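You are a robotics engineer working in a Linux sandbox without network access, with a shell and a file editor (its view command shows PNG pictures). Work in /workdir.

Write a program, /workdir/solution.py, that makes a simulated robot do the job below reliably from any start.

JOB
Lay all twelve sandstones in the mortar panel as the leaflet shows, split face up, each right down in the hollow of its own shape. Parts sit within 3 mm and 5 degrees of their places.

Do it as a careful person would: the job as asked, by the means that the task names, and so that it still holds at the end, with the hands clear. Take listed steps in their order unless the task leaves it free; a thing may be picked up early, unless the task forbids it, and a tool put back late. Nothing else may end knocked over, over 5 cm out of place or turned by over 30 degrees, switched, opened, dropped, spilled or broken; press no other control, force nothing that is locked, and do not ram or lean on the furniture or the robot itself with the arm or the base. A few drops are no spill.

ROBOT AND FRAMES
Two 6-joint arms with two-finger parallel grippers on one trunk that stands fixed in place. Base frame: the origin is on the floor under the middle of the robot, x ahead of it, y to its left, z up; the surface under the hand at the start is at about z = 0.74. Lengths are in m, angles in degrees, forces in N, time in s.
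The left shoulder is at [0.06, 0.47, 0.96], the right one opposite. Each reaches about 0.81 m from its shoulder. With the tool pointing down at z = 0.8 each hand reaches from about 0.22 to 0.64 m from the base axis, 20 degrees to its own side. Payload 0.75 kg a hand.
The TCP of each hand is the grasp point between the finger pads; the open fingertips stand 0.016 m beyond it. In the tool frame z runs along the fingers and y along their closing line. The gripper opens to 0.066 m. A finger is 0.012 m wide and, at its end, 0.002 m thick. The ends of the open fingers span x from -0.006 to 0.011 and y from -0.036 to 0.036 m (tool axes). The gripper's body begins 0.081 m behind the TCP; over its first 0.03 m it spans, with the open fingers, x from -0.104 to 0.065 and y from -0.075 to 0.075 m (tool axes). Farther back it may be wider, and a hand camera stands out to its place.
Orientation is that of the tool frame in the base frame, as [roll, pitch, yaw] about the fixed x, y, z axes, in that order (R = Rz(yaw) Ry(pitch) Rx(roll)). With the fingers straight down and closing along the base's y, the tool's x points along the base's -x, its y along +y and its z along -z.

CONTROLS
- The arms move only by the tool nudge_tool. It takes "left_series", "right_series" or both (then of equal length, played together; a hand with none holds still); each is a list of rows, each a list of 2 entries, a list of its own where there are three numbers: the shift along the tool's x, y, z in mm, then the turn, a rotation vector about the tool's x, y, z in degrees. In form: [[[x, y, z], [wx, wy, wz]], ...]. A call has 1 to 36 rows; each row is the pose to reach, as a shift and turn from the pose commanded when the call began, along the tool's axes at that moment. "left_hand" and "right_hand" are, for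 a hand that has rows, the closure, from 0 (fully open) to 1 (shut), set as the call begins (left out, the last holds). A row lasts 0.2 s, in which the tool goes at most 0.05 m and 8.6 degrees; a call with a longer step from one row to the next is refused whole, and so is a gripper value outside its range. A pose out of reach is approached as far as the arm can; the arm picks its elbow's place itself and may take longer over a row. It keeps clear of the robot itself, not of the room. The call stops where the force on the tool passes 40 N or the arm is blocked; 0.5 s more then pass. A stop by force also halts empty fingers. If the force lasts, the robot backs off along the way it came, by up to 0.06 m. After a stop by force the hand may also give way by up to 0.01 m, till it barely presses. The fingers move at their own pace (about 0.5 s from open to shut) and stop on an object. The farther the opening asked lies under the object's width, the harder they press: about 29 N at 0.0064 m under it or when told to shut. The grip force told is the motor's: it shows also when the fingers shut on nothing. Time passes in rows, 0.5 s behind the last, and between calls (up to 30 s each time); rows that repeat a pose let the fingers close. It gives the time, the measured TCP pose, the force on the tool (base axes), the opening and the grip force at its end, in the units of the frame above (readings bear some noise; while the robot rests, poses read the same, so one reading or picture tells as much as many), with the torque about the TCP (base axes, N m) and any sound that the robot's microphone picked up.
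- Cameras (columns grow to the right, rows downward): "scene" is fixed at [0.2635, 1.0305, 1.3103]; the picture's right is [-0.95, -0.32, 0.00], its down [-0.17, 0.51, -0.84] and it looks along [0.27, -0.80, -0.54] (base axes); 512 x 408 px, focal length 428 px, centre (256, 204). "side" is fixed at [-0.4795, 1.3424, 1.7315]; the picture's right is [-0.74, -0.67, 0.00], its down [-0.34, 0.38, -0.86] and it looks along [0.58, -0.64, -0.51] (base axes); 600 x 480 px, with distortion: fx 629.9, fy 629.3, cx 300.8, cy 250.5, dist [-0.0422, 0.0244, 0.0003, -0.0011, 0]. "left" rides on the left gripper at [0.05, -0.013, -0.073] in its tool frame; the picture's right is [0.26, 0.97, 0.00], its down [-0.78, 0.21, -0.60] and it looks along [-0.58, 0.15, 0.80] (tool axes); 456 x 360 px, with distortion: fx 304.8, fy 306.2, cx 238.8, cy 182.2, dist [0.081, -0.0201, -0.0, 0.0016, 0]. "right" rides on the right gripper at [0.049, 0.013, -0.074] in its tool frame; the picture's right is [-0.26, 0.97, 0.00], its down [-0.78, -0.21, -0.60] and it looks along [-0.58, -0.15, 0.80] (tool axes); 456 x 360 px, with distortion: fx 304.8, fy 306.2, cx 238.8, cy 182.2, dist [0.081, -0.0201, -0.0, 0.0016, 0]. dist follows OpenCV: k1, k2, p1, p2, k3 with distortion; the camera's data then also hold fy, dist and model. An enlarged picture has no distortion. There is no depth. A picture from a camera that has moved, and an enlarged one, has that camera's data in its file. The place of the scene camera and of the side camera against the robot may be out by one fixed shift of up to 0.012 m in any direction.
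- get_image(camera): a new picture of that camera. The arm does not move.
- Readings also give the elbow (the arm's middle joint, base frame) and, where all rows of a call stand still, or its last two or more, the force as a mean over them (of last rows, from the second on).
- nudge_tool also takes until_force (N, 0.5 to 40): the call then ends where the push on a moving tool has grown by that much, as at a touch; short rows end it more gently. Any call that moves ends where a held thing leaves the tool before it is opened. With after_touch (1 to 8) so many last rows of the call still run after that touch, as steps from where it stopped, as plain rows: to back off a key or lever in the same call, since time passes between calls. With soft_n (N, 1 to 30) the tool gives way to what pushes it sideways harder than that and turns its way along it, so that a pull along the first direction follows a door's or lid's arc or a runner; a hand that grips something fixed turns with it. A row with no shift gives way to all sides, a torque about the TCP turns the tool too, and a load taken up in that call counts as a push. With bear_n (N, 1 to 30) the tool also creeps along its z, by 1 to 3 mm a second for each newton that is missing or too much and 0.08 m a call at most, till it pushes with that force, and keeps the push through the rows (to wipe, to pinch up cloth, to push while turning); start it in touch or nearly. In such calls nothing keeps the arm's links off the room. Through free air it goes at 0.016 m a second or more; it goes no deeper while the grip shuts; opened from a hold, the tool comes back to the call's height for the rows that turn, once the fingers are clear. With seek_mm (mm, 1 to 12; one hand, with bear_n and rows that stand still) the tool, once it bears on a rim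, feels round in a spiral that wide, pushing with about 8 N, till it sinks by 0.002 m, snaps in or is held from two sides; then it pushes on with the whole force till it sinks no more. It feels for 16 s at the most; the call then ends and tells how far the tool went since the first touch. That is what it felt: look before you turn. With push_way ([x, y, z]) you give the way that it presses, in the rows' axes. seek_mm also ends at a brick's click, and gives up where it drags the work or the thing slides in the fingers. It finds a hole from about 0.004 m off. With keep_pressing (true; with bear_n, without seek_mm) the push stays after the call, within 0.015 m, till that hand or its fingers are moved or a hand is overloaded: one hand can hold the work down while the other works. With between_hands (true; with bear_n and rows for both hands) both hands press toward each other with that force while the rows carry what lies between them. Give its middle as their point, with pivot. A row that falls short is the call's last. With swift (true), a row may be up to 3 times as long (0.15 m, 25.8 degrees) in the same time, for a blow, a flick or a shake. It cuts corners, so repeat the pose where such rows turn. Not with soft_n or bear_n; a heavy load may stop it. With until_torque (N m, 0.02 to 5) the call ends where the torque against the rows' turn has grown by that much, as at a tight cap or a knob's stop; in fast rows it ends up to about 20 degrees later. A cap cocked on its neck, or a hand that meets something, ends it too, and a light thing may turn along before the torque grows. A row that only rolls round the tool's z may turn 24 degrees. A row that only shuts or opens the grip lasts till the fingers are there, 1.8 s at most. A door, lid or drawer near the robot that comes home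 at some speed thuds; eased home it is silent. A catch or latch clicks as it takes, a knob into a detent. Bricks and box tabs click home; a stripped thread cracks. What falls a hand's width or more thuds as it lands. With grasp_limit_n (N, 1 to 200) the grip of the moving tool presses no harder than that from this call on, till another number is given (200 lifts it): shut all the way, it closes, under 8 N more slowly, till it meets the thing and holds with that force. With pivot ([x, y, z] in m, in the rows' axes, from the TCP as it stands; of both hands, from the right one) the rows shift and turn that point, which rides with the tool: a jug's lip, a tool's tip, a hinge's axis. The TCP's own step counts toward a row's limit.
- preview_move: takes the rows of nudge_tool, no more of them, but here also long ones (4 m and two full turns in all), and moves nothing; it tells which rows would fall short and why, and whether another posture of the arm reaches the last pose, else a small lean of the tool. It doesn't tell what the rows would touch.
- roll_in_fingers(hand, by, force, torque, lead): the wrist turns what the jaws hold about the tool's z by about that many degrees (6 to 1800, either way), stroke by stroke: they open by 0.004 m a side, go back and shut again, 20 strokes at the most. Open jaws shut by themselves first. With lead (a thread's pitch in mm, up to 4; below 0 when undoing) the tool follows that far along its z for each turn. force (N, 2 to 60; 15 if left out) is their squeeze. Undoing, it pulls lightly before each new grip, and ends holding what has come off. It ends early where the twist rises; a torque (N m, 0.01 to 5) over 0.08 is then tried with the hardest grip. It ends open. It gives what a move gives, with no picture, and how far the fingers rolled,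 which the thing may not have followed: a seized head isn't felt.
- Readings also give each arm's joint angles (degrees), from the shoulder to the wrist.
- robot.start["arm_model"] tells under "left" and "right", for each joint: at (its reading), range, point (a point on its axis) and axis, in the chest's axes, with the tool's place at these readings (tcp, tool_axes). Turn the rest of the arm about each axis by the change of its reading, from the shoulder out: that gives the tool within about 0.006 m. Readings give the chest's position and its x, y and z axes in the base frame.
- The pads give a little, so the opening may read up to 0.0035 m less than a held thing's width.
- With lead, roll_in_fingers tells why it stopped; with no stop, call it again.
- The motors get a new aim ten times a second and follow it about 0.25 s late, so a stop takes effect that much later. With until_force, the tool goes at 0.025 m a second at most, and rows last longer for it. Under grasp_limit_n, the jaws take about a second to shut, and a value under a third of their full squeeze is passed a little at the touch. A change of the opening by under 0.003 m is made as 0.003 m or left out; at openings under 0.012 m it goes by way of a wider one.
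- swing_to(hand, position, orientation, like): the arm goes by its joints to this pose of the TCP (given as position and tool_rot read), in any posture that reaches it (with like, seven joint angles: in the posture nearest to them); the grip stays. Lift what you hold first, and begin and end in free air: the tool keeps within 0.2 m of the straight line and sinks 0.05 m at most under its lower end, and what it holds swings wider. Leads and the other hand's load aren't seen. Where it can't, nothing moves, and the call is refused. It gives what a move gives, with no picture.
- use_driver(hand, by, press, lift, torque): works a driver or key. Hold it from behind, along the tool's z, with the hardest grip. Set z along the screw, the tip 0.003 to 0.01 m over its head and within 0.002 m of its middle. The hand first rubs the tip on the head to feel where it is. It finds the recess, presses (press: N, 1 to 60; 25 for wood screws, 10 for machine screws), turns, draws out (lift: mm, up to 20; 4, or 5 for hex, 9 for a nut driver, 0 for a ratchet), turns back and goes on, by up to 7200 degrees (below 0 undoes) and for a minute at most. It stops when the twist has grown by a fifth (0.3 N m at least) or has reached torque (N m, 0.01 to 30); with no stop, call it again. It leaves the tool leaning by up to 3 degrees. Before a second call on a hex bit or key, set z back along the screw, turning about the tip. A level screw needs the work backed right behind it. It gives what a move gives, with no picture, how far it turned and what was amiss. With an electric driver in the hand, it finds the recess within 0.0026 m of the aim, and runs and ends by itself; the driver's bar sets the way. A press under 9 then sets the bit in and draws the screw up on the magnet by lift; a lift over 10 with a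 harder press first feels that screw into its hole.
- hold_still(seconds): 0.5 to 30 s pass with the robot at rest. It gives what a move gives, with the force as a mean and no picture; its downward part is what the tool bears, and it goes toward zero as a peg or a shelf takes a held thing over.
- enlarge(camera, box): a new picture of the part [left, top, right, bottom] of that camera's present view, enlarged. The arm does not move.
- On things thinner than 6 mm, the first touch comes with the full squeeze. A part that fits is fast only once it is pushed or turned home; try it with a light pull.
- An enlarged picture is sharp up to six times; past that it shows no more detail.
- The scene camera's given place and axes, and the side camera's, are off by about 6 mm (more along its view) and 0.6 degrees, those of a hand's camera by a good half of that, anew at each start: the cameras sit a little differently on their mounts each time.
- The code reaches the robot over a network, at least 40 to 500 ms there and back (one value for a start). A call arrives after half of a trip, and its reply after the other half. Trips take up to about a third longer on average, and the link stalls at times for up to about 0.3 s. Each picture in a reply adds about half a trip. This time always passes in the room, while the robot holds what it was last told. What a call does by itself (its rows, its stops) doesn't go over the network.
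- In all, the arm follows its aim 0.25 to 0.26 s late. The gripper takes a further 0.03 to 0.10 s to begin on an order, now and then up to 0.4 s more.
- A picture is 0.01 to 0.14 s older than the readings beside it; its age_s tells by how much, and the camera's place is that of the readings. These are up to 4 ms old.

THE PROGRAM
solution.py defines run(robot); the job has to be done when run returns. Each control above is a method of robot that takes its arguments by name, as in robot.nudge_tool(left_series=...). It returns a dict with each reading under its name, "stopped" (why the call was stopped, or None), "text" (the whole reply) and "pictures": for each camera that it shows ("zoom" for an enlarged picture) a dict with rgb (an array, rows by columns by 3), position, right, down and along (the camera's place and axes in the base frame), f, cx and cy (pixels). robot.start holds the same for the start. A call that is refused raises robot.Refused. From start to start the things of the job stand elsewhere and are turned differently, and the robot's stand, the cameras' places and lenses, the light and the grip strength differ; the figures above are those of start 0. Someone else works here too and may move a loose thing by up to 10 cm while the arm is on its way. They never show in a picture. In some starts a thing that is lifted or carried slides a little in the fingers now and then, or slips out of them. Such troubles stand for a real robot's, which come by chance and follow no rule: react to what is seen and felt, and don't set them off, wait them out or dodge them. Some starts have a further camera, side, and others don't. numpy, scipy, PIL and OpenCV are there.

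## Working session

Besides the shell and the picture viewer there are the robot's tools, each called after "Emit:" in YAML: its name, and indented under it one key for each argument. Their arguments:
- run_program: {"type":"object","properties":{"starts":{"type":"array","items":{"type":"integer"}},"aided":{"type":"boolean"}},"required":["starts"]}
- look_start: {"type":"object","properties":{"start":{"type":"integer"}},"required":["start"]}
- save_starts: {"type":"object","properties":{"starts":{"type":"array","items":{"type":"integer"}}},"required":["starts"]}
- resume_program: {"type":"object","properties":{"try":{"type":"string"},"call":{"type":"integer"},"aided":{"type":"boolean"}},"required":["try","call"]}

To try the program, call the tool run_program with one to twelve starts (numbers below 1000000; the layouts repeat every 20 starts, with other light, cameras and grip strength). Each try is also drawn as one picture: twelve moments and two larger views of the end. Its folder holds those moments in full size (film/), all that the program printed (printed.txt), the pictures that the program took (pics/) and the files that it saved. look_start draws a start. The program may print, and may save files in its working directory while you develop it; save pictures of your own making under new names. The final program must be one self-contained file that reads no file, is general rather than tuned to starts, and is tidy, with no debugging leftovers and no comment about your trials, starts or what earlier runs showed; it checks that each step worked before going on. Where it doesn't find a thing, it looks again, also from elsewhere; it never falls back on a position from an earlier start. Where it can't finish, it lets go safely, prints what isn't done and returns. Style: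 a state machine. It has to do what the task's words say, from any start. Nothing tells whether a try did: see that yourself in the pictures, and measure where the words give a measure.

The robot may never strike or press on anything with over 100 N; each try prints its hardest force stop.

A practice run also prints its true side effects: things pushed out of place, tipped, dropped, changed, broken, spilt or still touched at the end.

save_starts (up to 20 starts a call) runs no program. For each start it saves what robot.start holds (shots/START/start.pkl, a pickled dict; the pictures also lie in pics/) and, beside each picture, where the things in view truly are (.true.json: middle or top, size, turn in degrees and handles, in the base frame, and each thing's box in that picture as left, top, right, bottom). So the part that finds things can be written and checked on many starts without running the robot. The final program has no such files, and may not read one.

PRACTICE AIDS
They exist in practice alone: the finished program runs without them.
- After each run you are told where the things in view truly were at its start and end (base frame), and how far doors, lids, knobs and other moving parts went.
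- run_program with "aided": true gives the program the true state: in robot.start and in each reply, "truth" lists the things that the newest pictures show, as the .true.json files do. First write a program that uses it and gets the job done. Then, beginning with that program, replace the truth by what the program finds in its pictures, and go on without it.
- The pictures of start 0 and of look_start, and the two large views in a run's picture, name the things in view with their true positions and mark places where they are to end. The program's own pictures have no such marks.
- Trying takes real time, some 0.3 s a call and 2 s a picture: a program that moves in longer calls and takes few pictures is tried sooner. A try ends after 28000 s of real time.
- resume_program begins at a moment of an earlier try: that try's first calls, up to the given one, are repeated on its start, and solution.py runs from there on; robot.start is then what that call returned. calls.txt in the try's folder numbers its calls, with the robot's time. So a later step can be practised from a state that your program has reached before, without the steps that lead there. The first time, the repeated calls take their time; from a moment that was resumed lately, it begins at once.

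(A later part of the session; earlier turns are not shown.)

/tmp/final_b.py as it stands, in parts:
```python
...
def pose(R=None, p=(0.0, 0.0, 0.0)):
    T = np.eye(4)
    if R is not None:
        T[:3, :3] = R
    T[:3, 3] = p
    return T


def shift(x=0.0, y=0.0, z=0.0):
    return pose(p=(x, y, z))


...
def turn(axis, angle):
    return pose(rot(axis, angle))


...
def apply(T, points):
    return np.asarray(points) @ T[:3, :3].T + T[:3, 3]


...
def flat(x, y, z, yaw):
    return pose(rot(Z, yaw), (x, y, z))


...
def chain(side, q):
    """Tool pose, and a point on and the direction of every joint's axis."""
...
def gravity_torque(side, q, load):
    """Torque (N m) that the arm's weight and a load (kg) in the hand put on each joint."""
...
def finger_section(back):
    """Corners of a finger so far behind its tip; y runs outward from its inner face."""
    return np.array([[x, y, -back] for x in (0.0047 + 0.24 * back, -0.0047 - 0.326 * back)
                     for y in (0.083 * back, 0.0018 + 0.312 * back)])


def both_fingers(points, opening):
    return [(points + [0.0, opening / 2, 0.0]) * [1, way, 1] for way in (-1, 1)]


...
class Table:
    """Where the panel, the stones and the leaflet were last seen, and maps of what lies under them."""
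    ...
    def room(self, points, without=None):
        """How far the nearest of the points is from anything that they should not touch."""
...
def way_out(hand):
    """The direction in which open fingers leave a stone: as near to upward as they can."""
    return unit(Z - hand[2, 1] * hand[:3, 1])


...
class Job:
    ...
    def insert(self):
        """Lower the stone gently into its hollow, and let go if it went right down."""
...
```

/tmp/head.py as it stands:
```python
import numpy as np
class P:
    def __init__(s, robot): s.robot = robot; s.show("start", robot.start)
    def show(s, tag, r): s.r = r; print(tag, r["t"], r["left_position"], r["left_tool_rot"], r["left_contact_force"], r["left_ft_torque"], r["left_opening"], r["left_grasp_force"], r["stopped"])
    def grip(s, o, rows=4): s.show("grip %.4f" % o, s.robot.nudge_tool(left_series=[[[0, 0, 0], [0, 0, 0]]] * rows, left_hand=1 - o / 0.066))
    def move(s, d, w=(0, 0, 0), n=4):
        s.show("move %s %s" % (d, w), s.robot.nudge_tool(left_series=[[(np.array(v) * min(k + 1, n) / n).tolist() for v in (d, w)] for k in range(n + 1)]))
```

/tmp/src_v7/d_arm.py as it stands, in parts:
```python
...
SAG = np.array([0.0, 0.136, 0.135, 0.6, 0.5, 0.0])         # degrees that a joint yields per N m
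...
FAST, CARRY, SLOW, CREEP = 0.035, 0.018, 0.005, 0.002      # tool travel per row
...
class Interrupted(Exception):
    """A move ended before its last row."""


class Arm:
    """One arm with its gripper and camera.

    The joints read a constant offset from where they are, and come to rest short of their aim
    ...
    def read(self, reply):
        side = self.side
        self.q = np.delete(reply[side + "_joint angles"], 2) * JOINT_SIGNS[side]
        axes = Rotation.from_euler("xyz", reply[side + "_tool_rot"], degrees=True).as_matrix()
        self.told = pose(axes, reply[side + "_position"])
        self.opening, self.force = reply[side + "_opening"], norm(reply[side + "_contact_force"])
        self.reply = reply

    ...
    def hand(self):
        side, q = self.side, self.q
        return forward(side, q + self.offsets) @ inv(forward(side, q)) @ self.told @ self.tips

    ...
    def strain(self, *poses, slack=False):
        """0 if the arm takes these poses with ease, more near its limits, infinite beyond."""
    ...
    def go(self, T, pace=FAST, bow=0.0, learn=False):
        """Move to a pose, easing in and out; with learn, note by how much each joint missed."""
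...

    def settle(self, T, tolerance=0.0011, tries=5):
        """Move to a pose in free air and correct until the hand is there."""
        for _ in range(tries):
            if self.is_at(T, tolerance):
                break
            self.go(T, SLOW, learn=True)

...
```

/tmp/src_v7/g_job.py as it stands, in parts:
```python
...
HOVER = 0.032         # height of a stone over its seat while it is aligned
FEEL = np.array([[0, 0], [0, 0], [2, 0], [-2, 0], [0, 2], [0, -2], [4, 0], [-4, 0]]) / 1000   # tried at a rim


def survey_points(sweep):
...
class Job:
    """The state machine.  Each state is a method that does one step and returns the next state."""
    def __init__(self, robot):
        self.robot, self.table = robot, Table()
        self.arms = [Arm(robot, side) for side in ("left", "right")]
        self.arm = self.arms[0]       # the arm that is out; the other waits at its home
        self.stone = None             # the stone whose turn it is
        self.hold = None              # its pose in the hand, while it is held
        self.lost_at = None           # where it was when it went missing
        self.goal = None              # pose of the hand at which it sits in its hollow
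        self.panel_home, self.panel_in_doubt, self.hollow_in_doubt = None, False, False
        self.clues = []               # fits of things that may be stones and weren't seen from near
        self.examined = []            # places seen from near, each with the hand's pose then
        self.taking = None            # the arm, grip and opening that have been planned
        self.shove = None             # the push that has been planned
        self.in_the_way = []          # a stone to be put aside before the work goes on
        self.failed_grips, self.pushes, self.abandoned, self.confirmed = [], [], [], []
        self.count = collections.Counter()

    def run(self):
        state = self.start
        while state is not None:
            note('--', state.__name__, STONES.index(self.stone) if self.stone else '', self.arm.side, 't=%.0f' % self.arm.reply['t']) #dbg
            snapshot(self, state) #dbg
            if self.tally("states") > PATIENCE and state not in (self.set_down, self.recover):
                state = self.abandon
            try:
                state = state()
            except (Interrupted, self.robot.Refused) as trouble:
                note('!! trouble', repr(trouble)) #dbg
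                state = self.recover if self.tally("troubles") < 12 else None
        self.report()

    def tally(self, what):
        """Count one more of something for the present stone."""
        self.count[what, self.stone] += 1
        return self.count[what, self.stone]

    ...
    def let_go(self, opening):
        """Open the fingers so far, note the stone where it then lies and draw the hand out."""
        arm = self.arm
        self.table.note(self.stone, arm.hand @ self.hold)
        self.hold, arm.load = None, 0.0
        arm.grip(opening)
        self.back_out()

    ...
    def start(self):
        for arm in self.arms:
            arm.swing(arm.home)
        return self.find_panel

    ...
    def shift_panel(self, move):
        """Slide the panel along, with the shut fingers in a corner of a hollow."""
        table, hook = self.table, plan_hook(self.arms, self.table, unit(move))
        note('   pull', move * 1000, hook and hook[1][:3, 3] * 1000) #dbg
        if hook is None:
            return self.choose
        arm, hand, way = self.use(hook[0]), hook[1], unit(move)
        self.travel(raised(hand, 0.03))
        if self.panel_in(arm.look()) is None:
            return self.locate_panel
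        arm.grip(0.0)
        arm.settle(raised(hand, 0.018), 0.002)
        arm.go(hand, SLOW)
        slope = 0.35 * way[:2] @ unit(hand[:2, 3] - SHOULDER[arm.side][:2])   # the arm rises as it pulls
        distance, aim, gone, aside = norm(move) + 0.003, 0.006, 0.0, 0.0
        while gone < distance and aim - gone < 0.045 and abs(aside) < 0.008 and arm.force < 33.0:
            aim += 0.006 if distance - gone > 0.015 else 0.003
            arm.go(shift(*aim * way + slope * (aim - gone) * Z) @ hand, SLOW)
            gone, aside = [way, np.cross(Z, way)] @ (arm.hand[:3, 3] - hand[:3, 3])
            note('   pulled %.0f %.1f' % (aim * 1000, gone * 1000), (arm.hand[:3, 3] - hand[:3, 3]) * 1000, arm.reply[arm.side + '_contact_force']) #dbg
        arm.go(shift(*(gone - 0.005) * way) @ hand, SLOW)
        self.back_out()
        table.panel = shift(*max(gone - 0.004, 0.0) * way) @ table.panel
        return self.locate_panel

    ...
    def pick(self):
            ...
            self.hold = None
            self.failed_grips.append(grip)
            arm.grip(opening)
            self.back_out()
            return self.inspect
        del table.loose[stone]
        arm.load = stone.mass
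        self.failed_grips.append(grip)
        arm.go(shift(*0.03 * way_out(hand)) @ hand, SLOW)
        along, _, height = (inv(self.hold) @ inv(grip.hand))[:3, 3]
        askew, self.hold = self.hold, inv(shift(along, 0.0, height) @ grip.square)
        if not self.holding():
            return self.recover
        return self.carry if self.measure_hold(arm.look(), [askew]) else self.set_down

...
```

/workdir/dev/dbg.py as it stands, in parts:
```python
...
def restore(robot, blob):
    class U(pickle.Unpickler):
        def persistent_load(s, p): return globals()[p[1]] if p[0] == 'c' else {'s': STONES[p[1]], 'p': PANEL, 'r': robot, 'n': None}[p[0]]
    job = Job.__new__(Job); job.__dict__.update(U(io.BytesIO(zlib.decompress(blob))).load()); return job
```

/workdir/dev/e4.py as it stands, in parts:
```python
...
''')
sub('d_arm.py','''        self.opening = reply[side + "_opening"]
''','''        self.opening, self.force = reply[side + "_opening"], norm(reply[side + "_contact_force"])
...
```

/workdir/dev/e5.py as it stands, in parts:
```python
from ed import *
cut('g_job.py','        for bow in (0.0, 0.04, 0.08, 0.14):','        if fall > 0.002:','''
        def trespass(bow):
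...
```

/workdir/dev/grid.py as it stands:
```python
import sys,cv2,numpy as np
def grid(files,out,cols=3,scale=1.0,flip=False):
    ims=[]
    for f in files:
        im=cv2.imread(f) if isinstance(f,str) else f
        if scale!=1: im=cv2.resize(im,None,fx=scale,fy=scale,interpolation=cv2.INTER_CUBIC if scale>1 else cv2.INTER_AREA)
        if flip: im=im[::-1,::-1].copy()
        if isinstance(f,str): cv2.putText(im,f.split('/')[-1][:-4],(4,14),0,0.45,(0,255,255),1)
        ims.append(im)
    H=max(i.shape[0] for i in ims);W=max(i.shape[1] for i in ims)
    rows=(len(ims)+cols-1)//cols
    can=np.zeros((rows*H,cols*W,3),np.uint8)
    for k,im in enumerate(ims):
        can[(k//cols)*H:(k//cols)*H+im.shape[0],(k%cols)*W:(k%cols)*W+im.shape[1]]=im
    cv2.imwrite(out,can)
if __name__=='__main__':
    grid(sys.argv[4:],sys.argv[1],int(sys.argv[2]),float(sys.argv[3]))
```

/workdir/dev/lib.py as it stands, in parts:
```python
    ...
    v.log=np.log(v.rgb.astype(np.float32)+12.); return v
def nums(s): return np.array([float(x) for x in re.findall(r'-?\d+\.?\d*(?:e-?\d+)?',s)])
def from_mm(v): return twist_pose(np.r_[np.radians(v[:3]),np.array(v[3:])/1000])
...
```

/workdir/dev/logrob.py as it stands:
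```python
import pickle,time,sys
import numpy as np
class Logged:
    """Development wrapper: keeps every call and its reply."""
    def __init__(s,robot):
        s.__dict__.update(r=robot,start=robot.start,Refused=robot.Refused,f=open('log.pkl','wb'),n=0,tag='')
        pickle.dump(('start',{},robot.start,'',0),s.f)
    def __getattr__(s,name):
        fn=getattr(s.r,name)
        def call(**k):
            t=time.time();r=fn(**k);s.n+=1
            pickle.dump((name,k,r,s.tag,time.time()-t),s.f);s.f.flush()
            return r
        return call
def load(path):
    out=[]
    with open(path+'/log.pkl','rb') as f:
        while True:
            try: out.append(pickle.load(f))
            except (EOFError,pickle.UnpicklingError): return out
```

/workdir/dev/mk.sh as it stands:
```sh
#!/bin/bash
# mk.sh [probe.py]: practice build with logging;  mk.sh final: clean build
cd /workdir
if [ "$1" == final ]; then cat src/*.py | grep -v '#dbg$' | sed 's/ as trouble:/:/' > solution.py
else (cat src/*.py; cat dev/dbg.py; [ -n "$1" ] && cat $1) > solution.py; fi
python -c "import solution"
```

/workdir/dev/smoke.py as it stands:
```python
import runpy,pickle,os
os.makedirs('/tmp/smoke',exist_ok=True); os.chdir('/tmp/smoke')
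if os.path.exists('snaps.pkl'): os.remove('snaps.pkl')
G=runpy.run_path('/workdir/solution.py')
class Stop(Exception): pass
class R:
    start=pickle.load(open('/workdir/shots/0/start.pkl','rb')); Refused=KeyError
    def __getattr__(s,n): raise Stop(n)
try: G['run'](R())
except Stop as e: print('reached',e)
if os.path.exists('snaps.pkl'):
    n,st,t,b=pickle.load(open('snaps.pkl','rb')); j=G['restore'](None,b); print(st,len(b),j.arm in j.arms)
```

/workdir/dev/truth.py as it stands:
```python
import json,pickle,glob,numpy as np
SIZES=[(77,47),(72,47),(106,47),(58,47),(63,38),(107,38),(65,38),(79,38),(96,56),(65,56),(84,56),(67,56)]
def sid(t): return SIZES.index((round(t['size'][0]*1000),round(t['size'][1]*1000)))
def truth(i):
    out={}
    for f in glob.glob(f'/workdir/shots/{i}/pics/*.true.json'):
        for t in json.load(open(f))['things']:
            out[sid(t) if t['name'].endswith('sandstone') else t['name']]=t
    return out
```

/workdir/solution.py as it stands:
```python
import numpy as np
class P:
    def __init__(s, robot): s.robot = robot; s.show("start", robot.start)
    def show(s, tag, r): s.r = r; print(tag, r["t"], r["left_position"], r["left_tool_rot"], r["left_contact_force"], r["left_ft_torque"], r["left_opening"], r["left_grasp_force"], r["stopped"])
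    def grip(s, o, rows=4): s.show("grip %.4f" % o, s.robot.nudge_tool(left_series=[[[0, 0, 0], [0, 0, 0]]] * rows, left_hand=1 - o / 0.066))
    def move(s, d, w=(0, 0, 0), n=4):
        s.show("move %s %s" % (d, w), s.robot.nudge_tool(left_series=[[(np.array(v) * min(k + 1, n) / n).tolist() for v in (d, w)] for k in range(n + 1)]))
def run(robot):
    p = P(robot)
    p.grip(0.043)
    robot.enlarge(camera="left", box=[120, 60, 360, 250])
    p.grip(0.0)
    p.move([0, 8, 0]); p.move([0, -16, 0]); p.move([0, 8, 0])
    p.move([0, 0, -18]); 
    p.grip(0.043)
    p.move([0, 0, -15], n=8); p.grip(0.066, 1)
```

View /workdir/view/c1.png

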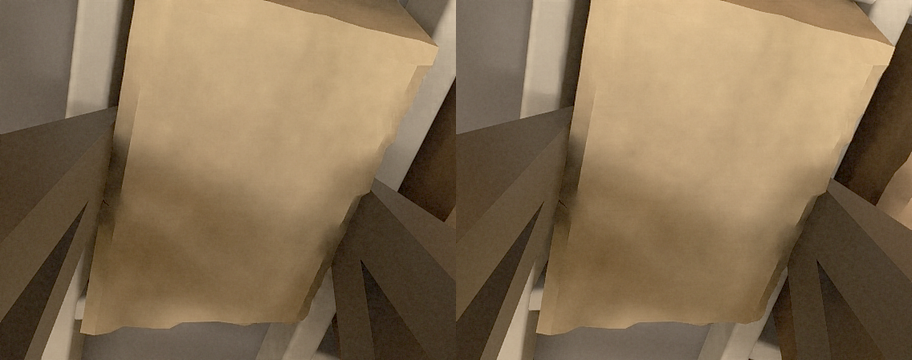

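Emit:
resume_program:
  try: "030_start73"
  call: 292

```text
start 73: the program ran to its end; ended at 790 s after 10 calls; force stops 0; side effects: ss panel is still touched; ss stone4 is still touched; picture: runs/037_start73/film.png
truly, at the start (base frame, m): mortar panel middle [0.474, 0.217, 0.753], turned -20.0 degrees; orange sandstone middle [0.384, -0.201, 0.763], turned 115.0 degrees; cream sandstone middle [0.53, 0.578, 0.764], turned 87.0 degrees; brown sandstone middle [0.646, -0.261, 0.765], turned 76.0 degrees; yellow sandstone middle [0.673, 0.603, 0.764], turned 157.0 degrees; beige sandstone middle [0.535, -0.241, 0.764], turned 177.0 degrees; red sandstone middle [0.526, -0.084, 0.765], turned -90.0 degrees; yellow sandstone middle [0.365, 0.587, 0.759], turned 9.0 degrees; cream sandstone middle [0.6, 0.434, 0.764], turned -118.0 degrees; brown sandstone middle [0.618, -0.078, 0.765], turned -83.0 degrees; yellow sandstone middle [0.361, 0.486, 0.752], turned 87.0 degrees; beige sandstone middle [0.485, 0.447, 0.764], turned 169.0 degrees; orange sandstone middle [0.397, -0.096, 0.765], turned 73.0 degrees; second stone board middle [0.53, -0.146, 0.746], turned -87.0 degrees; teal t-shirt middle [0.445, -0.448, 0.762], its own corners (two of the hem, then the upper outer ends) [[0.469, -0.498, 0.743], [0.439, -0.444, 0.742], [0.507, -0.415, 0.741], [0.33, -0.492, 0.741]], the middle of its top edge [0.41, -0.402, 0.742], 22% lying open
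truly, at the end (base frame, m): mortar panel middle [0.468, 0.221, 0.763], turned -21.0 degrees; orange sandstone middle [0.384, -0.201, 0.763], turned 115.0 degrees; cream sandstone middle [0.53, 0.578, 0.764], turned 87.0 degrees; brown sandstone middle [0.646, -0.261, 0.765], turned 76.0 degrees; yellow sandstone middle [0.673, 0.603, 0.764], turned 157.0 degrees; beige sandstone middle [0.356, 0.271, 0.78], turned -21.0 degrees; red sandstone middle [0.525, -0.084, 0.765], turned -89.0 degrees; yellow sandstone middle [0.365, 0.587, 0.759], turned 9.0 degrees; cream sandstone middle [0.6, 0.434, 0.764], turned -118.0 degrees; brown sandstone middle [0.381, 0.32, 0.776], turned -21.0 degrees; yellow sandstone middle [0.453, 0.291, 0.773], turned -20.0 degrees; beige sandstone middle [0.533, 0.261, 0.77], turned -21.0 degrees; orange sandstone middle [0.609, 0.23, 0.768], turned -21.0 degrees; teal t-shirt middle [0.445, -0.448, 0.762], its own corners (two of the hem, then the upper outer ends) [[0.469, -0.498, 0.743], [0.439, -0.444, 0.742], [0.507, -0.415, 0.741], [0.33, -0.492, 0.741]], the middle of its top edge [0.41, -0.402, 0.742], 22% lying open; first stone board middle [0.53, 0.515, 0.746], turned -90.0 degrees; sandstone leaflet middle [0.807, 0.202, 0.873], turned -86.0 degrees
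start 763.6 [0.3625, 0.2664, 0.7795] [-179.2, -3.2, 161.7] [-0.5, 0.4, 6.2] [0.13, -0.06, 0.08] 0.0372 32.7 None
grip 0.0430 765.4 [0.3629, 0.2677, 0.7795] [-179.5, -3.2, 161.5] [-3.0, -0.7, 8.3] [1.93, -1.31, 0.2] 0.0396 0.1 None
grip 0.0000 767.5 [0.363, 0.2686, 0.7796] [-179.8, -3.2, 161.5] [-1.4, 0.7, 7.0] [1.95, -0.91, 0.1] 0.0376 32.6 None
move [0, 8, 0] (0, 0, 0) 769.3 [0.3629, 0.2686, 0.7795] [-179.4, -3.2, 161.2] [-0.3, -5.7, 9.1] [2.13, -0.52, 0.21] 0.0376 33.2 None
move [0, -16, 0] (0, 0, 0) 771.2 [0.3626, 0.2685, 0.7793] [179.9, -3.2, 161.2] [-6.1, 6.8, 10.6] [1.59, -1.88, -0.08] 0.0376 33.2 None
move [0, 8, 0] (0, 0, 0) 773.0 [0.3627, 0.2685, 0.7793] [179.9, -3.3, 161.2] [-3.2, 1.2, 9.5] [1.9, -1.52, 0.15] 0.0376 32.6 None
move [0, 0, -18] (0, 0, 0) 774.8 [0.3633, 0.2709, 0.7836] [180.0, -3.5, 161.0] [4.3, -1.1, -14.4] [0.3, -1.87, -0.15] 0.0381 33.1 None
grip 0.0430 781.2 [0.3632, 0.2711, 0.7846] [-180.0, -3.7, 161.0] [6.5, -2.0, -15.8] [0.42, -0.6, -0.39] 0.0381 0.1 None
move [0, 0, -15] (0, 0, 0) 783.9 [0.3591, 0.2734, 0.7909] [179.8, -5.1, 160.9] [8.1, -2.6, -20.9] [0.43, -0.33, -0.4] 0.0381 0.0 None
grip 0.0660 789.7 [0.3585, 0.2734, 0.7923] [179.8, -5.3, 160.9] [6.3, -3.6, -20.7] [0.5, 0.26, -0.42] 0.0382 0.0 None
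```

```bash
cd /workdir; cat dev/lib.py | head -40; ls runs | tail -50 | tr '\n' ' '; ls runs/025_start54
cat /tmp/head.py > solution.py; cat >> solution.py <<'E'
def run(robot):
    p = P(robot)
    p.grip(0.043)
    p.move([0, 0, -10])
    p.move([0, 0, 0], [0, 8, 0]); p.move([0, 0, 0], [0, -16, 0]); p.move([0, 0, 0], [0, 8, 0])
    p.move([0, 0, 0], [0, 0, 6]); p.move([0, 0, 0], [0, 0, -12]); p.move([0, 0, 0], [0, 0, 6])
    p.move([0, 0, 0], [8, 0, 0]); p.move([0, 0, 0], [-16, 0, 0]); p.move([0, 0, 0], [8, 0, 0])
    p.move([0, 0, -20], n=8); p.grip(0.066, 1)
E
```

```text
import glob
for _f in sorted(glob.glob("/workdir/src/*.py"))+["/workdir/dev/dbg.py"]: exec(compile(open(_f).read(),_f,"exec"))
import sys; sys.path.insert(0,'/workdir/dev')
from logrob import load
from truth import truth,sid
from grid import grid
np.set_printoptions(suppress=True,linewidth=200,precision=2)
def told_tool(r,side): return pose(Rotation.from_euler('xyz',r[side+'_tool_rot'],degrees=True).as_matrix(),r[side+'_position'])
def drawfit(im,view,body,T,col=(0,255,0)):
    for u in view.project(apply(T,body.edges.points)):
        if abs(u).max()<1e4: cv2.circle(im,(int(u[0]*16),int(u[1]*16)),10,col,-1,cv2.LINE_AA,4)
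    return im
def drawsupport(im,fit,k=0):
    o=0
    for i,s in enumerate(fit.searches):
        if i==k:
            for u,w in zip(s.view.project(apply(fit.pose_in(s.view),s.points)),fit.supports[o:o+s.count]):
                cv2.circle(im,(int(u[0]*16),int(u[1]*16)),16,(0,int(255*min(1,w*1.3)),int(255*(1-w))),-1,cv2.LINE_AA,4)
        o+=s.count
    return im
import pickle
def keeps(d): return pickle.load(open(f'/workdir/runs/{d}/keep.pkl','rb'))
def mkview(d):
    v=View.__new__(View);v.rgb=d['rgb'];v.log=np.log(v.rgb.astype(np.float32)+12);v.f=d['f'];v.centre=d['centre'];v.camera=d['camera'];v.told=d['told'];v.clear=np.ones(v.rgb.shape[:2],np.uint8);v.d=d;return v
def bright(rgb,g=.7): return np.uint8(255*(rgb[...,::-1]/255.)**g).copy()
def mm(T): t=pose_twist(T);return np.r_[np.degrees(t[:3]),t[3:]*1000]
def label(im,t): cv2.putText(im,str(t),(4,14),0,0.5,(0,255,255),1);return im
import re
class _A: pass
def load_views(run):
    out={}
    with open(f'/workdir/runs/{run}/views.pkl','rb') as F:
        while True:
            try: d=pickle.load(F)
            except Exception: break
            out[d['n']]=d
    return out
def asview(d):
    v=View.__new__(View); v.__dict__.update(d); v.rgb=cv2.imdecode(d['rgb'],1); v.clear=cv2.imdecode(d['clear'],0)
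    v.log=np.log(v.rgb.astype(np.float32)+12.); return v
022_start47 022_start52 022_start68 023_start68 024_start68 025_start36 025_start37 025_start40 025_start41 025_start42 025_start43 025_start45 025_start53 025_start54 025_start55 025_start67 025_start88 026_start108 026_start49 026_start50 026_start51 026_start56 026_start57 026_start58 026_start59 026_start60 026_start61 026_start74 026_start87 027_start51 029_start51 030_start51 030_start62 030_start63 030_start64 030_start65 030_start66 030_start69 030_start70 030_start71 030_start72 030_start73 030_start75 031_start73 032_start73 033_start73 034_start73 035_start73 036_start73 037_start73 calls.txt
dbg
film
film.png
notes.txt
pics
printed.txt
snaps.pkl
solution.py
views.pkl
```

Emit:
resume_program:
  try: "030_start73"
  call: 292

```text
start 73: the program ran to its end; ended at 788 s after 13 calls; force stops 0; side effects: none; picture: runs/038_start73/film.png
truly, at the start (base frame, m): mortar panel middle [0.474, 0.217, 0.753], turned -20.0 degrees; orange sandstone middle [0.384, -0.201, 0.763], turned 115.0 degrees; cream sandstone middle [0.53, 0.578, 0.764], turned 87.0 degrees; brown sandstone middle [0.646, -0.261, 0.765], turned 76.0 degrees; yellow sandstone middle [0.673, 0.603, 0.764], turned 157.0 degrees; beige sandstone middle [0.535, -0.241, 0.764], turned 177.0 degrees; red sandstone middle [0.526, -0.084, 0.765], turned -90.0 degrees; yellow sandstone middle [0.365, 0.587, 0.759], turned 9.0 degrees; cream sandstone middle [0.6, 0.434, 0.764], turned -118.0 degrees; brown sandstone middle [0.618, -0.078, 0.765], turned -83.0 degrees; yellow sandstone middle [0.361, 0.486, 0.752], turned 87.0 degrees; beige sandstone middle [0.485, 0.447, 0.764], turned 169.0 degrees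; orange sandstone middle [0.397, -0.096, 0.765], turned 73.0 degrees; second stone board middle [0.53, -0.146, 0.746], turned -87.0 degrees; teal t-shirt middle [0.445, -0.448, 0.762], its own corners (two of the hem, then the upper outer ends) [[0.469, -0.498, 0.743], [0.439, -0.444, 0.742], [0.507, -0.415, 0.741], [0.33, -0.492, 0.741]], the middle of its top edge [0.41, -0.402, 0.742], 22% lying open
truly, at the end (base frame, m): mortar panel middle [0.474, 0.217, 0.753], turned -20.0 degrees; orange sandstone middle [0.384, -0.201, 0.763], turned 115.0 degrees; cream sandstone middle [0.53, 0.578, 0.764], turned 87.0 degrees; brown sandstone middle [0.646, -0.261, 0.765], turned 76.0 degrees; yellow sandstone middle [0.673, 0.603, 0.764], turned 157.0 degrees; beige sandstone middle [0.36, 0.264, 0.765], turned -20.0 degrees; red sandstone middle [0.525, -0.084, 0.765], turned -89.0 degrees; yellow sandstone middle [0.365, 0.587, 0.759], turned 9.0 degrees; cream sandstone middle [0.6, 0.434, 0.764], turned -118.0 degrees; brown sandstone middle [0.384, 0.313, 0.766], turned -21.0 degrees; yellow sandstone middle [0.457, 0.286, 0.765], turned -20.0 degrees; beige sandstone middle [0.536, 0.256, 0.765], turned -20.0 degrees; orange sandstone middle [0.613, 0.228, 0.766], turned -20.0 degrees; teal t-shirt middle [0.445, -0.448, 0.762], its own corners (two of the hem, then the upper outer ends) [[0.469, -0.498, 0.743], [0.439, -0.444, 0.742], [0.507, -0.415, 0.741], [0.33, -0.492, 0.741]], the middle of its top edge [0.41, -0.402, 0.742], 22% lying open; first stone board middle [0.53, 0.515, 0.746], turned -90.0 degrees; sandstone leaflet middle [0.807, 0.202, 0.873], turned -86.0 degrees
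start 763.6 [0.3625, 0.2664, 0.7795] [-179.2, -3.2, 161.7] [-0.5, 0.4, 6.2] [0.13, -0.06, 0.08] 0.0372 32.7 None
grip 0.0430 765.4 [0.3629, 0.2677, 0.7795] [-179.5, -3.2, 161.5] [-3.0, -0.7, 8.3] [1.93, -1.31, 0.2] 0.0396 0.1 None
move [0, 0, -10] (0, 0, 0) 767.2 [0.3629, 0.2681, 0.7803] [-179.6, -3.2, 161.5] [2.9, -3.7, -6.4] [0.87, -1.33, 0.13] 0.0394 0.1 None
move [0, 0, 0] [0, 8, 0] 769.0 [0.3589, 0.2677, 0.786] [-179.1, -11.3, 161.6] [-3.4, 2.0, 0.8] [0.02, -0.05, 0.08] 0.0432 0.0 None
move [0, 0, 0] [0, -16, 0] 770.9 [0.3619, 0.2694, 0.7815] [-179.2, 3.8, 162.1] [2.4, -1.1, -1.6] [0.08, 0.05, 0.01] 0.0433 0.1 None
move [0, 0, 0] [0, 8, 0] 772.7 [0.3592, 0.2681, 0.7859] [-179.5, -3.3, 161.5] [-3.3, 0.9, 1.1] [-0.04, -0.06, 0.01] 0.0432 0.1 None
move [0, 0, 0] [0, 0, 6] 774.6 [0.3593, 0.2677, 0.7861] [-179.1, -3.6, 155.8] [-1.3, 0.1, 0.7] [0.03, 0.04, 0.02] 0.0432 0.0 None
move [0, 0, 0] [0, 0, -12] 776.4 [0.3602, 0.2675, 0.786] [-179.7, -3.5, 167.0] [-1.0, 1.2, 0.5] [-0.01, 0.05, -0.05] 0.0432 0.1 None
move [0, 0, 0] [0, 0, 6] 778.2 [0.3604, 0.2674, 0.786] [-179.4, -3.4, 161.7] [-2.4, 1.4, 0.4] [0.03, 0.03, 0.06] 0.0432 0.0 None
move [0, 0, 0] [8, 0, 0] 780.1 [0.3619, 0.2655, 0.7852] [-171.2, -3.6, 161.7] [0.6, -0.4, 6.2] [0.18, 0.06, 0.1] 0.0432 0.2 None
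move [0, 0, 0] [-16, 0, 0] 781.9 [0.3599, 0.2697, 0.7856] [172.9, -3.5, 161.7] [-2.8, 1.6, 1.2] [-0.06, -0.01, -0.05] 0.0433 0.3 None
move [0, 0, 0] [8, 0, 0] 783.8 [0.3604, 0.2674, 0.7819] [-179.3, -4.1, 161.6] [3.2, -2.0, -1.9] [0.01, 0.07, 0.04] 0.0432 0.0 None
move [0, 0, -20] (0, 0, 0) 786.4 [0.3575, 0.2695, 0.7989] [-179.4, -4.5, 161.6] [0.8, -0.6, -2.5] [-0.02, -0.02, -0.02] 0.0432 0.0 None
grip 0.0660 787.6 [0.3579, 0.27, 0.7993] [-179.6, -4.5, 161.4] [-0.1, 0.1, -2.9] [-0.05, -0.05, 0.03] 0.066 0.0 None
```

```bash
cd /workdir; cat > dev/t_tips.py <<'E'
import sys; sys.path.insert(0,'/workdir/dev')
from lib import *
import lib
class R(lib._Counted):
    def __init__(s): pass
rows=[]
for run in sorted(glob.glob('runs/02[25]_*/snaps.pkl')):
    S=[]
    with open(run,'rb') as F:
        while True:
            try: S.append(pickle.load(F))
            except EOFError: break
    ins=[nums(l.split('[')[1])+nums(l.split('[')[2]) if 0 else l for l in open(run.replace('snaps.pkl','notes.txt')) if l.startswith('   in ')]
    k=0
    for n,st,t,blob in S:
        if st=='insert':
            j=restore(R(),blob); tips=apply(inv(j.hold),np.concatenate(both_fingers(finger_section(0.0),j.arm.opening)))
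            v=[float(x) for x in re.findall(r'-?\d+\.?\d*',ins[k])] if k<len(ins) else [0]*9; k+=1
            rows.append((tips[:,2].min()*1000-13,v[5],v[8],(j.arm.opening-j.stone.width)*1000,np.degrees(np.arcsin(inv(j.hold)[2,0])),np.degrees(np.arcsin(inv(j.hold)[2,1]))))
r=np.array(rows); print(len(r))
for k,n in enumerate(['lowest tip over rib','stone z err at touchdown','Fz','opening-width','pitch','roll']): print(n,np.percentile(r[:,k],[0,2,10,25,50,75,90,98,100]))
print(r[np.argsort(r[:,0])[:15]])
E
python dev/t_tips.py; grep -h "   down\|   shut" runs/025_start54/notes.txt | head -20; grep -h "   over\|   in " runs/025_start54/notes.txt | head -24
```

```text
272
lowest tip over rib [-1.97 -1.1   0.6   1.55  2.4   3.38  4.71  6.87  9.79]
stone z err at touchdown [-3.1  -2.36 -1.7  -1.2  -0.6  -0.08  1.    5.09 10.6 ]
Fz [-1.1   0.58  1.8   2.98  4.1   5.4   6.7   9.99 12.7 ]
opening-width [-0.9 -0.8 -0.7 -0.6 -0.6 -0.5 -0.4 -0.2 -0.1]
pitch [-43.93 -39.48 -15.8   -0.74   0.33   7.87  16.2   30.26  31.35]
roll [-2.45 -0.96 -0.46 -0.22  0.09  0.39  0.69  1.6   2.41]
[[ -1.97   5.3    6.    -0.5  -36.01  -0.42]
 [ -1.93   1.1    4.2   -0.6  -35.93   0.03]
 [ -1.93   1.6    1.8   -0.5  -41.18  -0.43]
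 [ -1.78   4.8    5.9   -0.4  -43.93  -0.28]
 [ -1.68   3.6    5.3   -0.5  -37.26  -0.46]
 [ -1.1    2.3    6.3   -0.5    7.71   0.6 ]
 [ -1.08   3.6    3.8   -0.5  -36.92  -0.69]
 [ -0.76  -2.1    7.1   -0.5   16.33  -0.09]
 [ -0.71   2.6    3.7   -0.3  -36.43  -0.28]
 [ -0.47   2.6    3.7   -0.8  -40.7   -0.13]
 [ -0.38   1.9    6.3   -0.2  -37.81  -2.45]
 [ -0.35  -1.6    1.9   -0.4    7.76  -0.23]
 [ -0.17  -2.3    1.    -0.9   29.1    0.6 ]
 [  0.03   2.1    4.4   -0.6  -41.92  -0.36]
 [  0.04   4.2    2.9   -0.8  -34.27   0.22]]
   down [ 0.   0.  -0.2 -0.2  1.1  0. ] [-1.4, -0.5, 2.8]
   shut -0.4 [ 0.   0.1  0.  -0.4  1.1 -0.5]
   down [ 0.3  0.1  0.4  0.4  0.1 -2. ] [-4.1, -2.8, 1.1]
   shut -0.4 [ 0.2  0.1  0.2  0.5  0.2 -2.2]
   down [ 0.1  0.6 -0.3 -2.4  0.7  1.1] [13.0, 3.5, -4.2]
   shut -0.1 [ 0.2  0.5 -0.3 -2.4  0.3  1.1]
   down [-0.2 -0.2 -0.1 -0.3 -0.8 -1.9] [-1.1, 1.5, 0.5]
   shut -0.4 [-0.2  0.  -0.  -0.9 -0.4 -2.1]
   down [ 0.   0.1  0.2 -0.9  1.  -0.3] [1.0, 0.3, 1.6]
   shut -0.5 [ 0.   0.2  0.  -1.3  1.  -0.6]
   down [-0.1 -0.2  0.2 -0.1  1.3 -0.2] [-3.7, 0.5, 1.0]
   shut -0.4 [ 0.1 -0.6  0.5  2.8  0.7  0.4]
   down [-0.1 -0.1  0.  -0.7 -0.1 -1.4] [1.0, 1.2, 2.2]
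   shut -0.5 [-0.1 -0.1  0.  -0.6 -0.1 -1.6]
   down [-0.1 -0.3 -0.1  0.7 -0.7 -0.6] [-3.0, -3.0, 4.3]
   shut -0.5 [-0.  -0.2  0.2 -0.2 -0.3 -0.7]
   down [-0.   0.2 -0.3 -1.   0.2 -0.1] [-3.0, -0.7, 1.6]
   shut -0.6 [-0.   0.1 -0.2 -0.8  0.3 -0.4]
   down [ 0.1 -0.1  0.1 -0.5  0.7  1.2] [0.9, -0.9, 1.1]
   shut -0.6 [ 0.1 -0.1  0.4 -0.9  0.6  0.8]
   over [-0.   0.  -0.   0.3 -0.3 16.9]
   in [ 0.2 -0.2  0.2  0.5  0.4 -1.6] [-1.8, -0.6, 1.9]
   over [ 0.  -0.1  0.1  0.3  0.5 18.6]
   in [-0.1 -0.1 -0.1  0.8 -0.1 -1.3] [-2.7, 1.7, 5.6]
   over [-0.   0.  -0.3  0.4 -0.7 16.6]
   in [ 0.2 -0.1 -0.1  1.4  0.6 -0.3] [2.0, -0.6, 1.9]
   over [-0.1 -0.  -0.2  0.8  0.1 16.6]
   in [ 0.3  0.4  0.2 -3.   0.8  1.6] [-5.3, -4.3, 1.8]
   over [ 0.   0.2  0.3 -0.4 -0.5 16.2]
   in [-0.1 -0.   0.  -0.2 -0.7 -2.8] [-3.2, 0.9, 3.5]
   over [ 0.  -0.1  0.4  0.   0.6 18.6]
   in [ 0.1 -0.2  0.3 -0.3  1.  -0.9] [-0.9, 0.3, 3.3]
   over [-0.4  0.1 -0.1 -0.7  0.3 17.5]
   in [ 0.2  0.1  0.   0.5  0.7 -1.7] [4.0, -2.2, 4.1]
   over [ 0.1 -0.1  0.1  0.1  0.5 16.7]
   in [-0.1 -0.1  0.2  0.4 -0.3 -0.9] [-3.3, 3.4, 3.0]
   over [-0.2 -0.   0.4 -0.8 -0.4 19.1]
   in [-0.1 -0.1  0.3  0.2  0.2 -0.7] [-2.0, 2.5, 7.2]
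   over [-0.3  0.1 -0.  -0.5 -0.7 16.9]
   in [-0.  -0.1  0.1  0.3  0.8 -0.4] [-1.7, 1.7, 3.9]
   over [-0.  -0.1 -0.   1.2  1.5 18.2]
   in [ 0.2  0.3 -0.1 -2.6  0.2  0.9] [-1.9, -3.5, 3.5]
   over [ 0.2 -0.5  0.   1.5  2.3 20.4]
   in [-0.  -0.  -0.2  0.3  0.2  0.5] [4.5, -4.5, 4.4]
```

```bash
cd /workdir; cat dev/ed.py; python - <<'E'
import re
def sub(f,a,b):
    p='/workdir/src/'+f; s=open(p).read(); assert s.count(a)==1,(a,s.count(a)); open(p,'w').write(s.replace(a,b))
sub('d_arm.py','''    """A move ended before its last row."""
''','''    """A move ended before its last row."""


class Caught(Exception):
    """A finger is held fast."""
''')
sub('d_arm.py','''        self.opening, self.force = reply[side + "_opening"], norm(reply[side + "_contact_force"])
''','''        self.opening, self.force = reply[side + "_opening"], np.array(reply[side + "_contact_force"])
''')
sub('d_arm.py','''    def settle(self, T, tolerance=0.0011, tries=5):
''','''    def is_held_under(self, T):
        """Whether something keeps the hand from rising to a pose."""
        return self.hand[2, 3] < T[2, 3] - 0.007 and self.force[2] < -9.0

    def settle(self, T, tolerance=0.0011, tries=5):
''')
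sub('g_job.py','arm.force < 33.0','norm(arm.force) < 33.0')
sub('g_job.py','''# tried at a rim
''','''# tried at a rim
ROCKING = (0, 8, -8, 14, -14, 20, -20)    # turns about the closing line, tried when a finger is held fast
''')
sub('g_job.py','''                state = self.recover if self.tally("troubles") < 12 else None
''','''                state = self.recover if self.tally("troubles") < 12 else None
            except Caught:
                print("A finger has caught in the panel and does not come free.")
                state = None
''')
sub('g_job.py','''        arm = self.arm
        arm.go(shift(*0.025 * way_out(arm.hand)) @ arm.hand, SLOW)
        arm.grip(FULL_OPENING)
''','''        start = self.arm.hand
        for distance in (0.013, 0.025):
            self.draw_out(start, distance)
        self.arm.grip(FULL_OPENING)

    def draw_out(self, start, distance):
        """Lift the hand so far from a pose.  A fingertip that has caught on a rib is rocked free."""
        arm = self.arm
        for angle in ROCKING:
            T = shift(*distance * way_out(start)) @ start @ turn(Y, angle)
            if not angle or (arm.strain(T, slack=True) < np.inf and self.table.room(apply(T, HAND_BODY)) > 0.0):
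                arm.go(T, SLOW)
                note('   out', angle, distance, '%.1f' % (1000 * (arm.hand - T)[2, 3]), arm.force, '%.1f' % (1000 * arm.opening)) #dbg
                if not arm.is_held_under(T):
                    return
        arm.go(start, SLOW)
        raise Caught
''')
sub('g_job.py','''        arm.go(shift(*0.03 * way_out(hand)) @ hand, SLOW)
''','''        self.draw_out(hand, 0.03)
''')
E
grep -n "\.force" src/*.py
cat > /tmp/probe.py <<'E'
def run(robot):
    global note
    note = print
    arm = Arm.__new__(Arm); arm.robot, arm.side = robot, "left"
    arm.offsets, arm.mount_error, arm.tips = np.zeros(6), np.eye(4), shift(*FINGERTIPS)
    arm.trim = {-1: np.zeros(6), 1: np.zeros(6)}; arm.load = STONES[4].mass; arm.read(robot.start)
    tool, points, axes = chain("left", arm.q)
    ext = (np.cross(tool[:3, 3] - points, arm.force) * axes).sum(1) + axes @ robot.start["left_ft_torque"]
    arm.aim = arm.q - SAG * (gravity_torque("left", arm.q, 0.0) + ext)
    job = Job.__new__(Job); job.table = Table(); job.arm = arm; job.stone = STONES[4]
    job.table.panel = flat(0.474, 0.217, RIB_Z, -20); job.table.laid = STONES[:4]; job.table.ground[:] = TABLE_Z
    job.hold = inv(arm.hand) @ job.table.panel @ job.stone.seat
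    job.let_go(job.stone.width + RELEASE_GAP)
    print(arm.reply["text"][:300])
E
dev/mk.sh /tmp/probe.py
```

```text
def sub(f,a,b,n=1):
    f='/workdir/src/'+f; s=open(f).read(); assert s.count(a)>=1,(f,a); assert n==0 or s.count(a)==1,('ambiguous',f,a); open(f,'w').write(s.replace(a,b))
def cut(f,a,b,new=''):
    """replace from the start of a up to the start of b"""
    f='/workdir/src/'+f; s=open(f).read(); i=s.index(a); j=s.index(b,i+1) if b else len(s); open(f,'w').write(s[:i]+new+s[j:])
src/d_arm.py:43:        self.opening, self.force = reply[side + "_opening"], np.array(reply[side + "_contact_force"])
src/d_arm.py:142:        return self.hand[2, 3] < T[2, 3] - 0.007 and self.force[2] < -9.0
src/g_job.py:201:                note('   out', angle, distance, '%.1f' % (1000 * (arm.hand - T)[2, 3]), arm.force, '%.1f' % (1000 * arm.opening)) #dbg
src/g_job.py:331:        while gone < distance and aim - gone < 0.045 and abs(aside) < 0.008 and norm(arm.force) < 33.0:
```

Emit:
resume_program:
  try: "030_start73"
  call: 292

```text
start 73: the program ran to its end; ended at 776 s after 5 calls; force stops 0; side effects: none; picture: runs/039_start73/film.png
truly, at the start (base frame, m): mortar panel middle [0.474, 0.217, 0.753], turned -20.0 degrees; orange sandstone middle [0.384, -0.201, 0.763], turned 115.0 degrees; cream sandstone middle [0.53, 0.578, 0.764], turned 87.0 degrees; brown sandstone middle [0.646, -0.261, 0.765], turned 76.0 degrees; yellow sandstone middle [0.673, 0.603, 0.764], turned 157.0 degrees; beige sandstone middle [0.535, -0.241, 0.764], turned 177.0 degrees; red sandstone middle [0.526, -0.084, 0.765], turned -90.0 degrees; yellow sandstone middle [0.365, 0.587, 0.759], turned 9.0 degrees; cream sandstone middle [0.6, 0.434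, 0.764], turned -118.0 degrees; brown sandstone middle [0.618, -0.078, 0.765], turned -83.0 degrees; yellow sandstone middle [0.361, 0.486, 0.752], turned 87.0 degrees; beige sandstone middle [0.485, 0.447, 0.764], turned 169.0 degrees; orange sandstone middle [0.397, -0.096, 0.765], turned 73.0 degrees; second stone board middle [0.53, -0.146, 0.746], turned -87.0 degrees; teal t-shirt middle [0.445, -0.448, 0.762], its own corners (two of the hem, then the upper outer ends) [[0.469, -0.498, 0.743], [0.439, -0.444, 0.742], [0.507, -0.415, 0.741], [0.33, -0.492, 0.741]], the middle of its top edge [0.41, -0.402, 0.742], 22% lying open
truly, at the end (base frame, m): mortar panel middle [0.474, 0.218, 0.753], turned -21.0 degrees; orange sandstone middle [0.384, -0.201, 0.763], turned 115.0 degrees; cream sandstone middle [0.53, 0.578, 0.764], turned 87.0 degrees; brown sandstone middle [0.646, -0.261, 0.765], turned 76.0 degrees; yellow sandstone middle [0.673, 0.603, 0.764], turned 157.0 degrees; beige sandstone middle [0.36, 0.266, 0.765], turned -21.0 degrees; red sandstone middle [0.525, -0.084, 0.765], turned -89.0 degrees; yellow sandstone middle [0.365, 0.587, 0.759], turned 9.0 degrees; cream sandstone middle [0.6, 0.434, 0.764], turned -118.0 degrees; brown sandstone middle [0.385, 0.316, 0.766], turned -20.0 degrees; yellow sandstone middle [0.457, 0.288, 0.765], turned -20.0 degrees; beige sandstone middle [0.536, 0.258, 0.765], turned -21.0 degrees; orange sandstone middle [0.613, 0.228, 0.766], turned -21.0 degrees; teal t-shirt middle [0.445, -0.448, 0.762], its own corners (two of the hem, then the upper outer ends) [[0.469, -0.498, 0.743], [0.439, -0.444, 0.742], [0.507, -0.415, 0.741], [0.33, -0.492, 0.741]], the middle of its top edge [0.41, -0.402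, 0.742], 22% lying open; first stone board middle [0.53, 0.515, 0.746], turned -90.0 degrees; sandstone leaflet middle [0.807, 0.202, 0.873], turned -86.0 degrees
   out 0 0.013 -11.4 [  8.5  -3.9 -19.6] 39.4
   out 8 0.013 -5.6 [-3.3  2.9  2.1] 43.2
   out 0 0.025 -3.7 [ 4.3 -2.8 -1.7] 43.2
t: 775.6
left_position: [0.3605, 0.2704, 0.8011]
left_tool_rot: [-179.5, -3.5, 161.6]
left_contact_force: [3.9, -2.0, -3.8]
left_mean force: [4.01, -2.25, -2.55]
left_ft_torque: [-0.05, 0.0, -0.07]
left_opening: 0.066
left_grasp_force: 0.1
left_joint angles: [32.8, 21.4, 0.0, 114.9, 1.9, 47.0, 13.1]
```

```bash
cd /workdir; python - <<'E'
import re,glob,numpy as np
rows=[]
for f in sorted(glob.glob('runs/02[25]_*/notes.txt')):
    last={}
    for l in open(f):
        if l.startswith('   seat'):
            k=int(l.split()[1]); v=[float(x) for x in re.findall(r'-?\d+\.?\d*',l.split('[')[1].split(']')[0])]
            last.setdefault(k,[]).append(v)
    for k,v in last.items(): rows.append((np.hypot(*v[0][3:5]),np.hypot(*v[-2][3:5]) if len(v)>1 else np.nan,np.hypot(*v[-1][3:5]),len(v)))
r=np.array(rows); print(len(r)); print(np.nanpercentile(r[:,:3],[50,75,90,95,99,100],axis=0).round(1)); print((r[:,3]>2).sum(),'re-checked')
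E
python - <<'E'
import sys; sys.path.insert(0,'/workdir/dev')
from lib import *
mids=np.array([s.seat[:2,3]+(s.outline.min(0)+s.outline.max(0))/2 for s in STONES]); order=[8,9,10,11,4,5,6,7,0,1,2,3]; A=[]
for f in ['/tmp/j025.txt','/tmp/j030.txt']:
  for line in open(f):
    name,line=line.split(':'); p,rest=line.split('|'); p=nums(p); N=np.array([nums(it) for it in rest.split(';')])
    def d(y): return norm(apply(inv(flat(p[0]/1e3,p[1]/1e3,RIB_Z,y)),N[:,:3]/1e3)[:,:2]-mids[order],axis=1)*1000
    y=min(p[2]+np.linspace(-.5,.5,11),key=lambda y:(d(y)**2).sum()); A.append(d(y)); print(name,'%.1f->%.1f'%(d(p[2]).max(),d(y).max()),end='; ')
print(np.percentile(np.concatenate(A),[50,90,99,100]))
E
```

```text
264
[[1.1 1.1 1.3]
 [1.4 1.4 1.7]
 [1.8 1.8 2.1]
 [2.  2.  2.2]
 [2.4 2.4 2.6]
 [5.2 3.1 3. ]]
4 re-checked
88 2.3->1.9; 54 2.2->1.9; 55 1.9->1.9; 67 2.0->1.7; 40 2.0->1.8; 41 2.8->2.8; 42 2.1->2.0; 43 1.8->1.8; 45 2.7->1.8; 36 2.8->2.4; 37 1.7->1.7; 53 1.9->1.8; 51 2.5->2.3; 62 1.9->1.9; 63 3.0->2.1; 64 2.3->1.8; 65 1.8->1.2; 66 2.2->2.2; 69 2.3->2.3; 70 1.8->1.7; 71 2.5->2.4; 72 1.7->1.6; 73 3.2->3.4; 75 1.9->1.9; [1.13 1.83 2.58 3.39]
```

```bash
cd /workdir; dev/mk.sh final; cp solution.py /tmp/final_c.py; rm -rf /tmp/src_v8; cp -r src /tmp/src_v8; dev/mk.sh; timeout 500 python dev/smoke.py 2>&1 | tail -5
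```

```text
reached swing_to
start 1811 True
```

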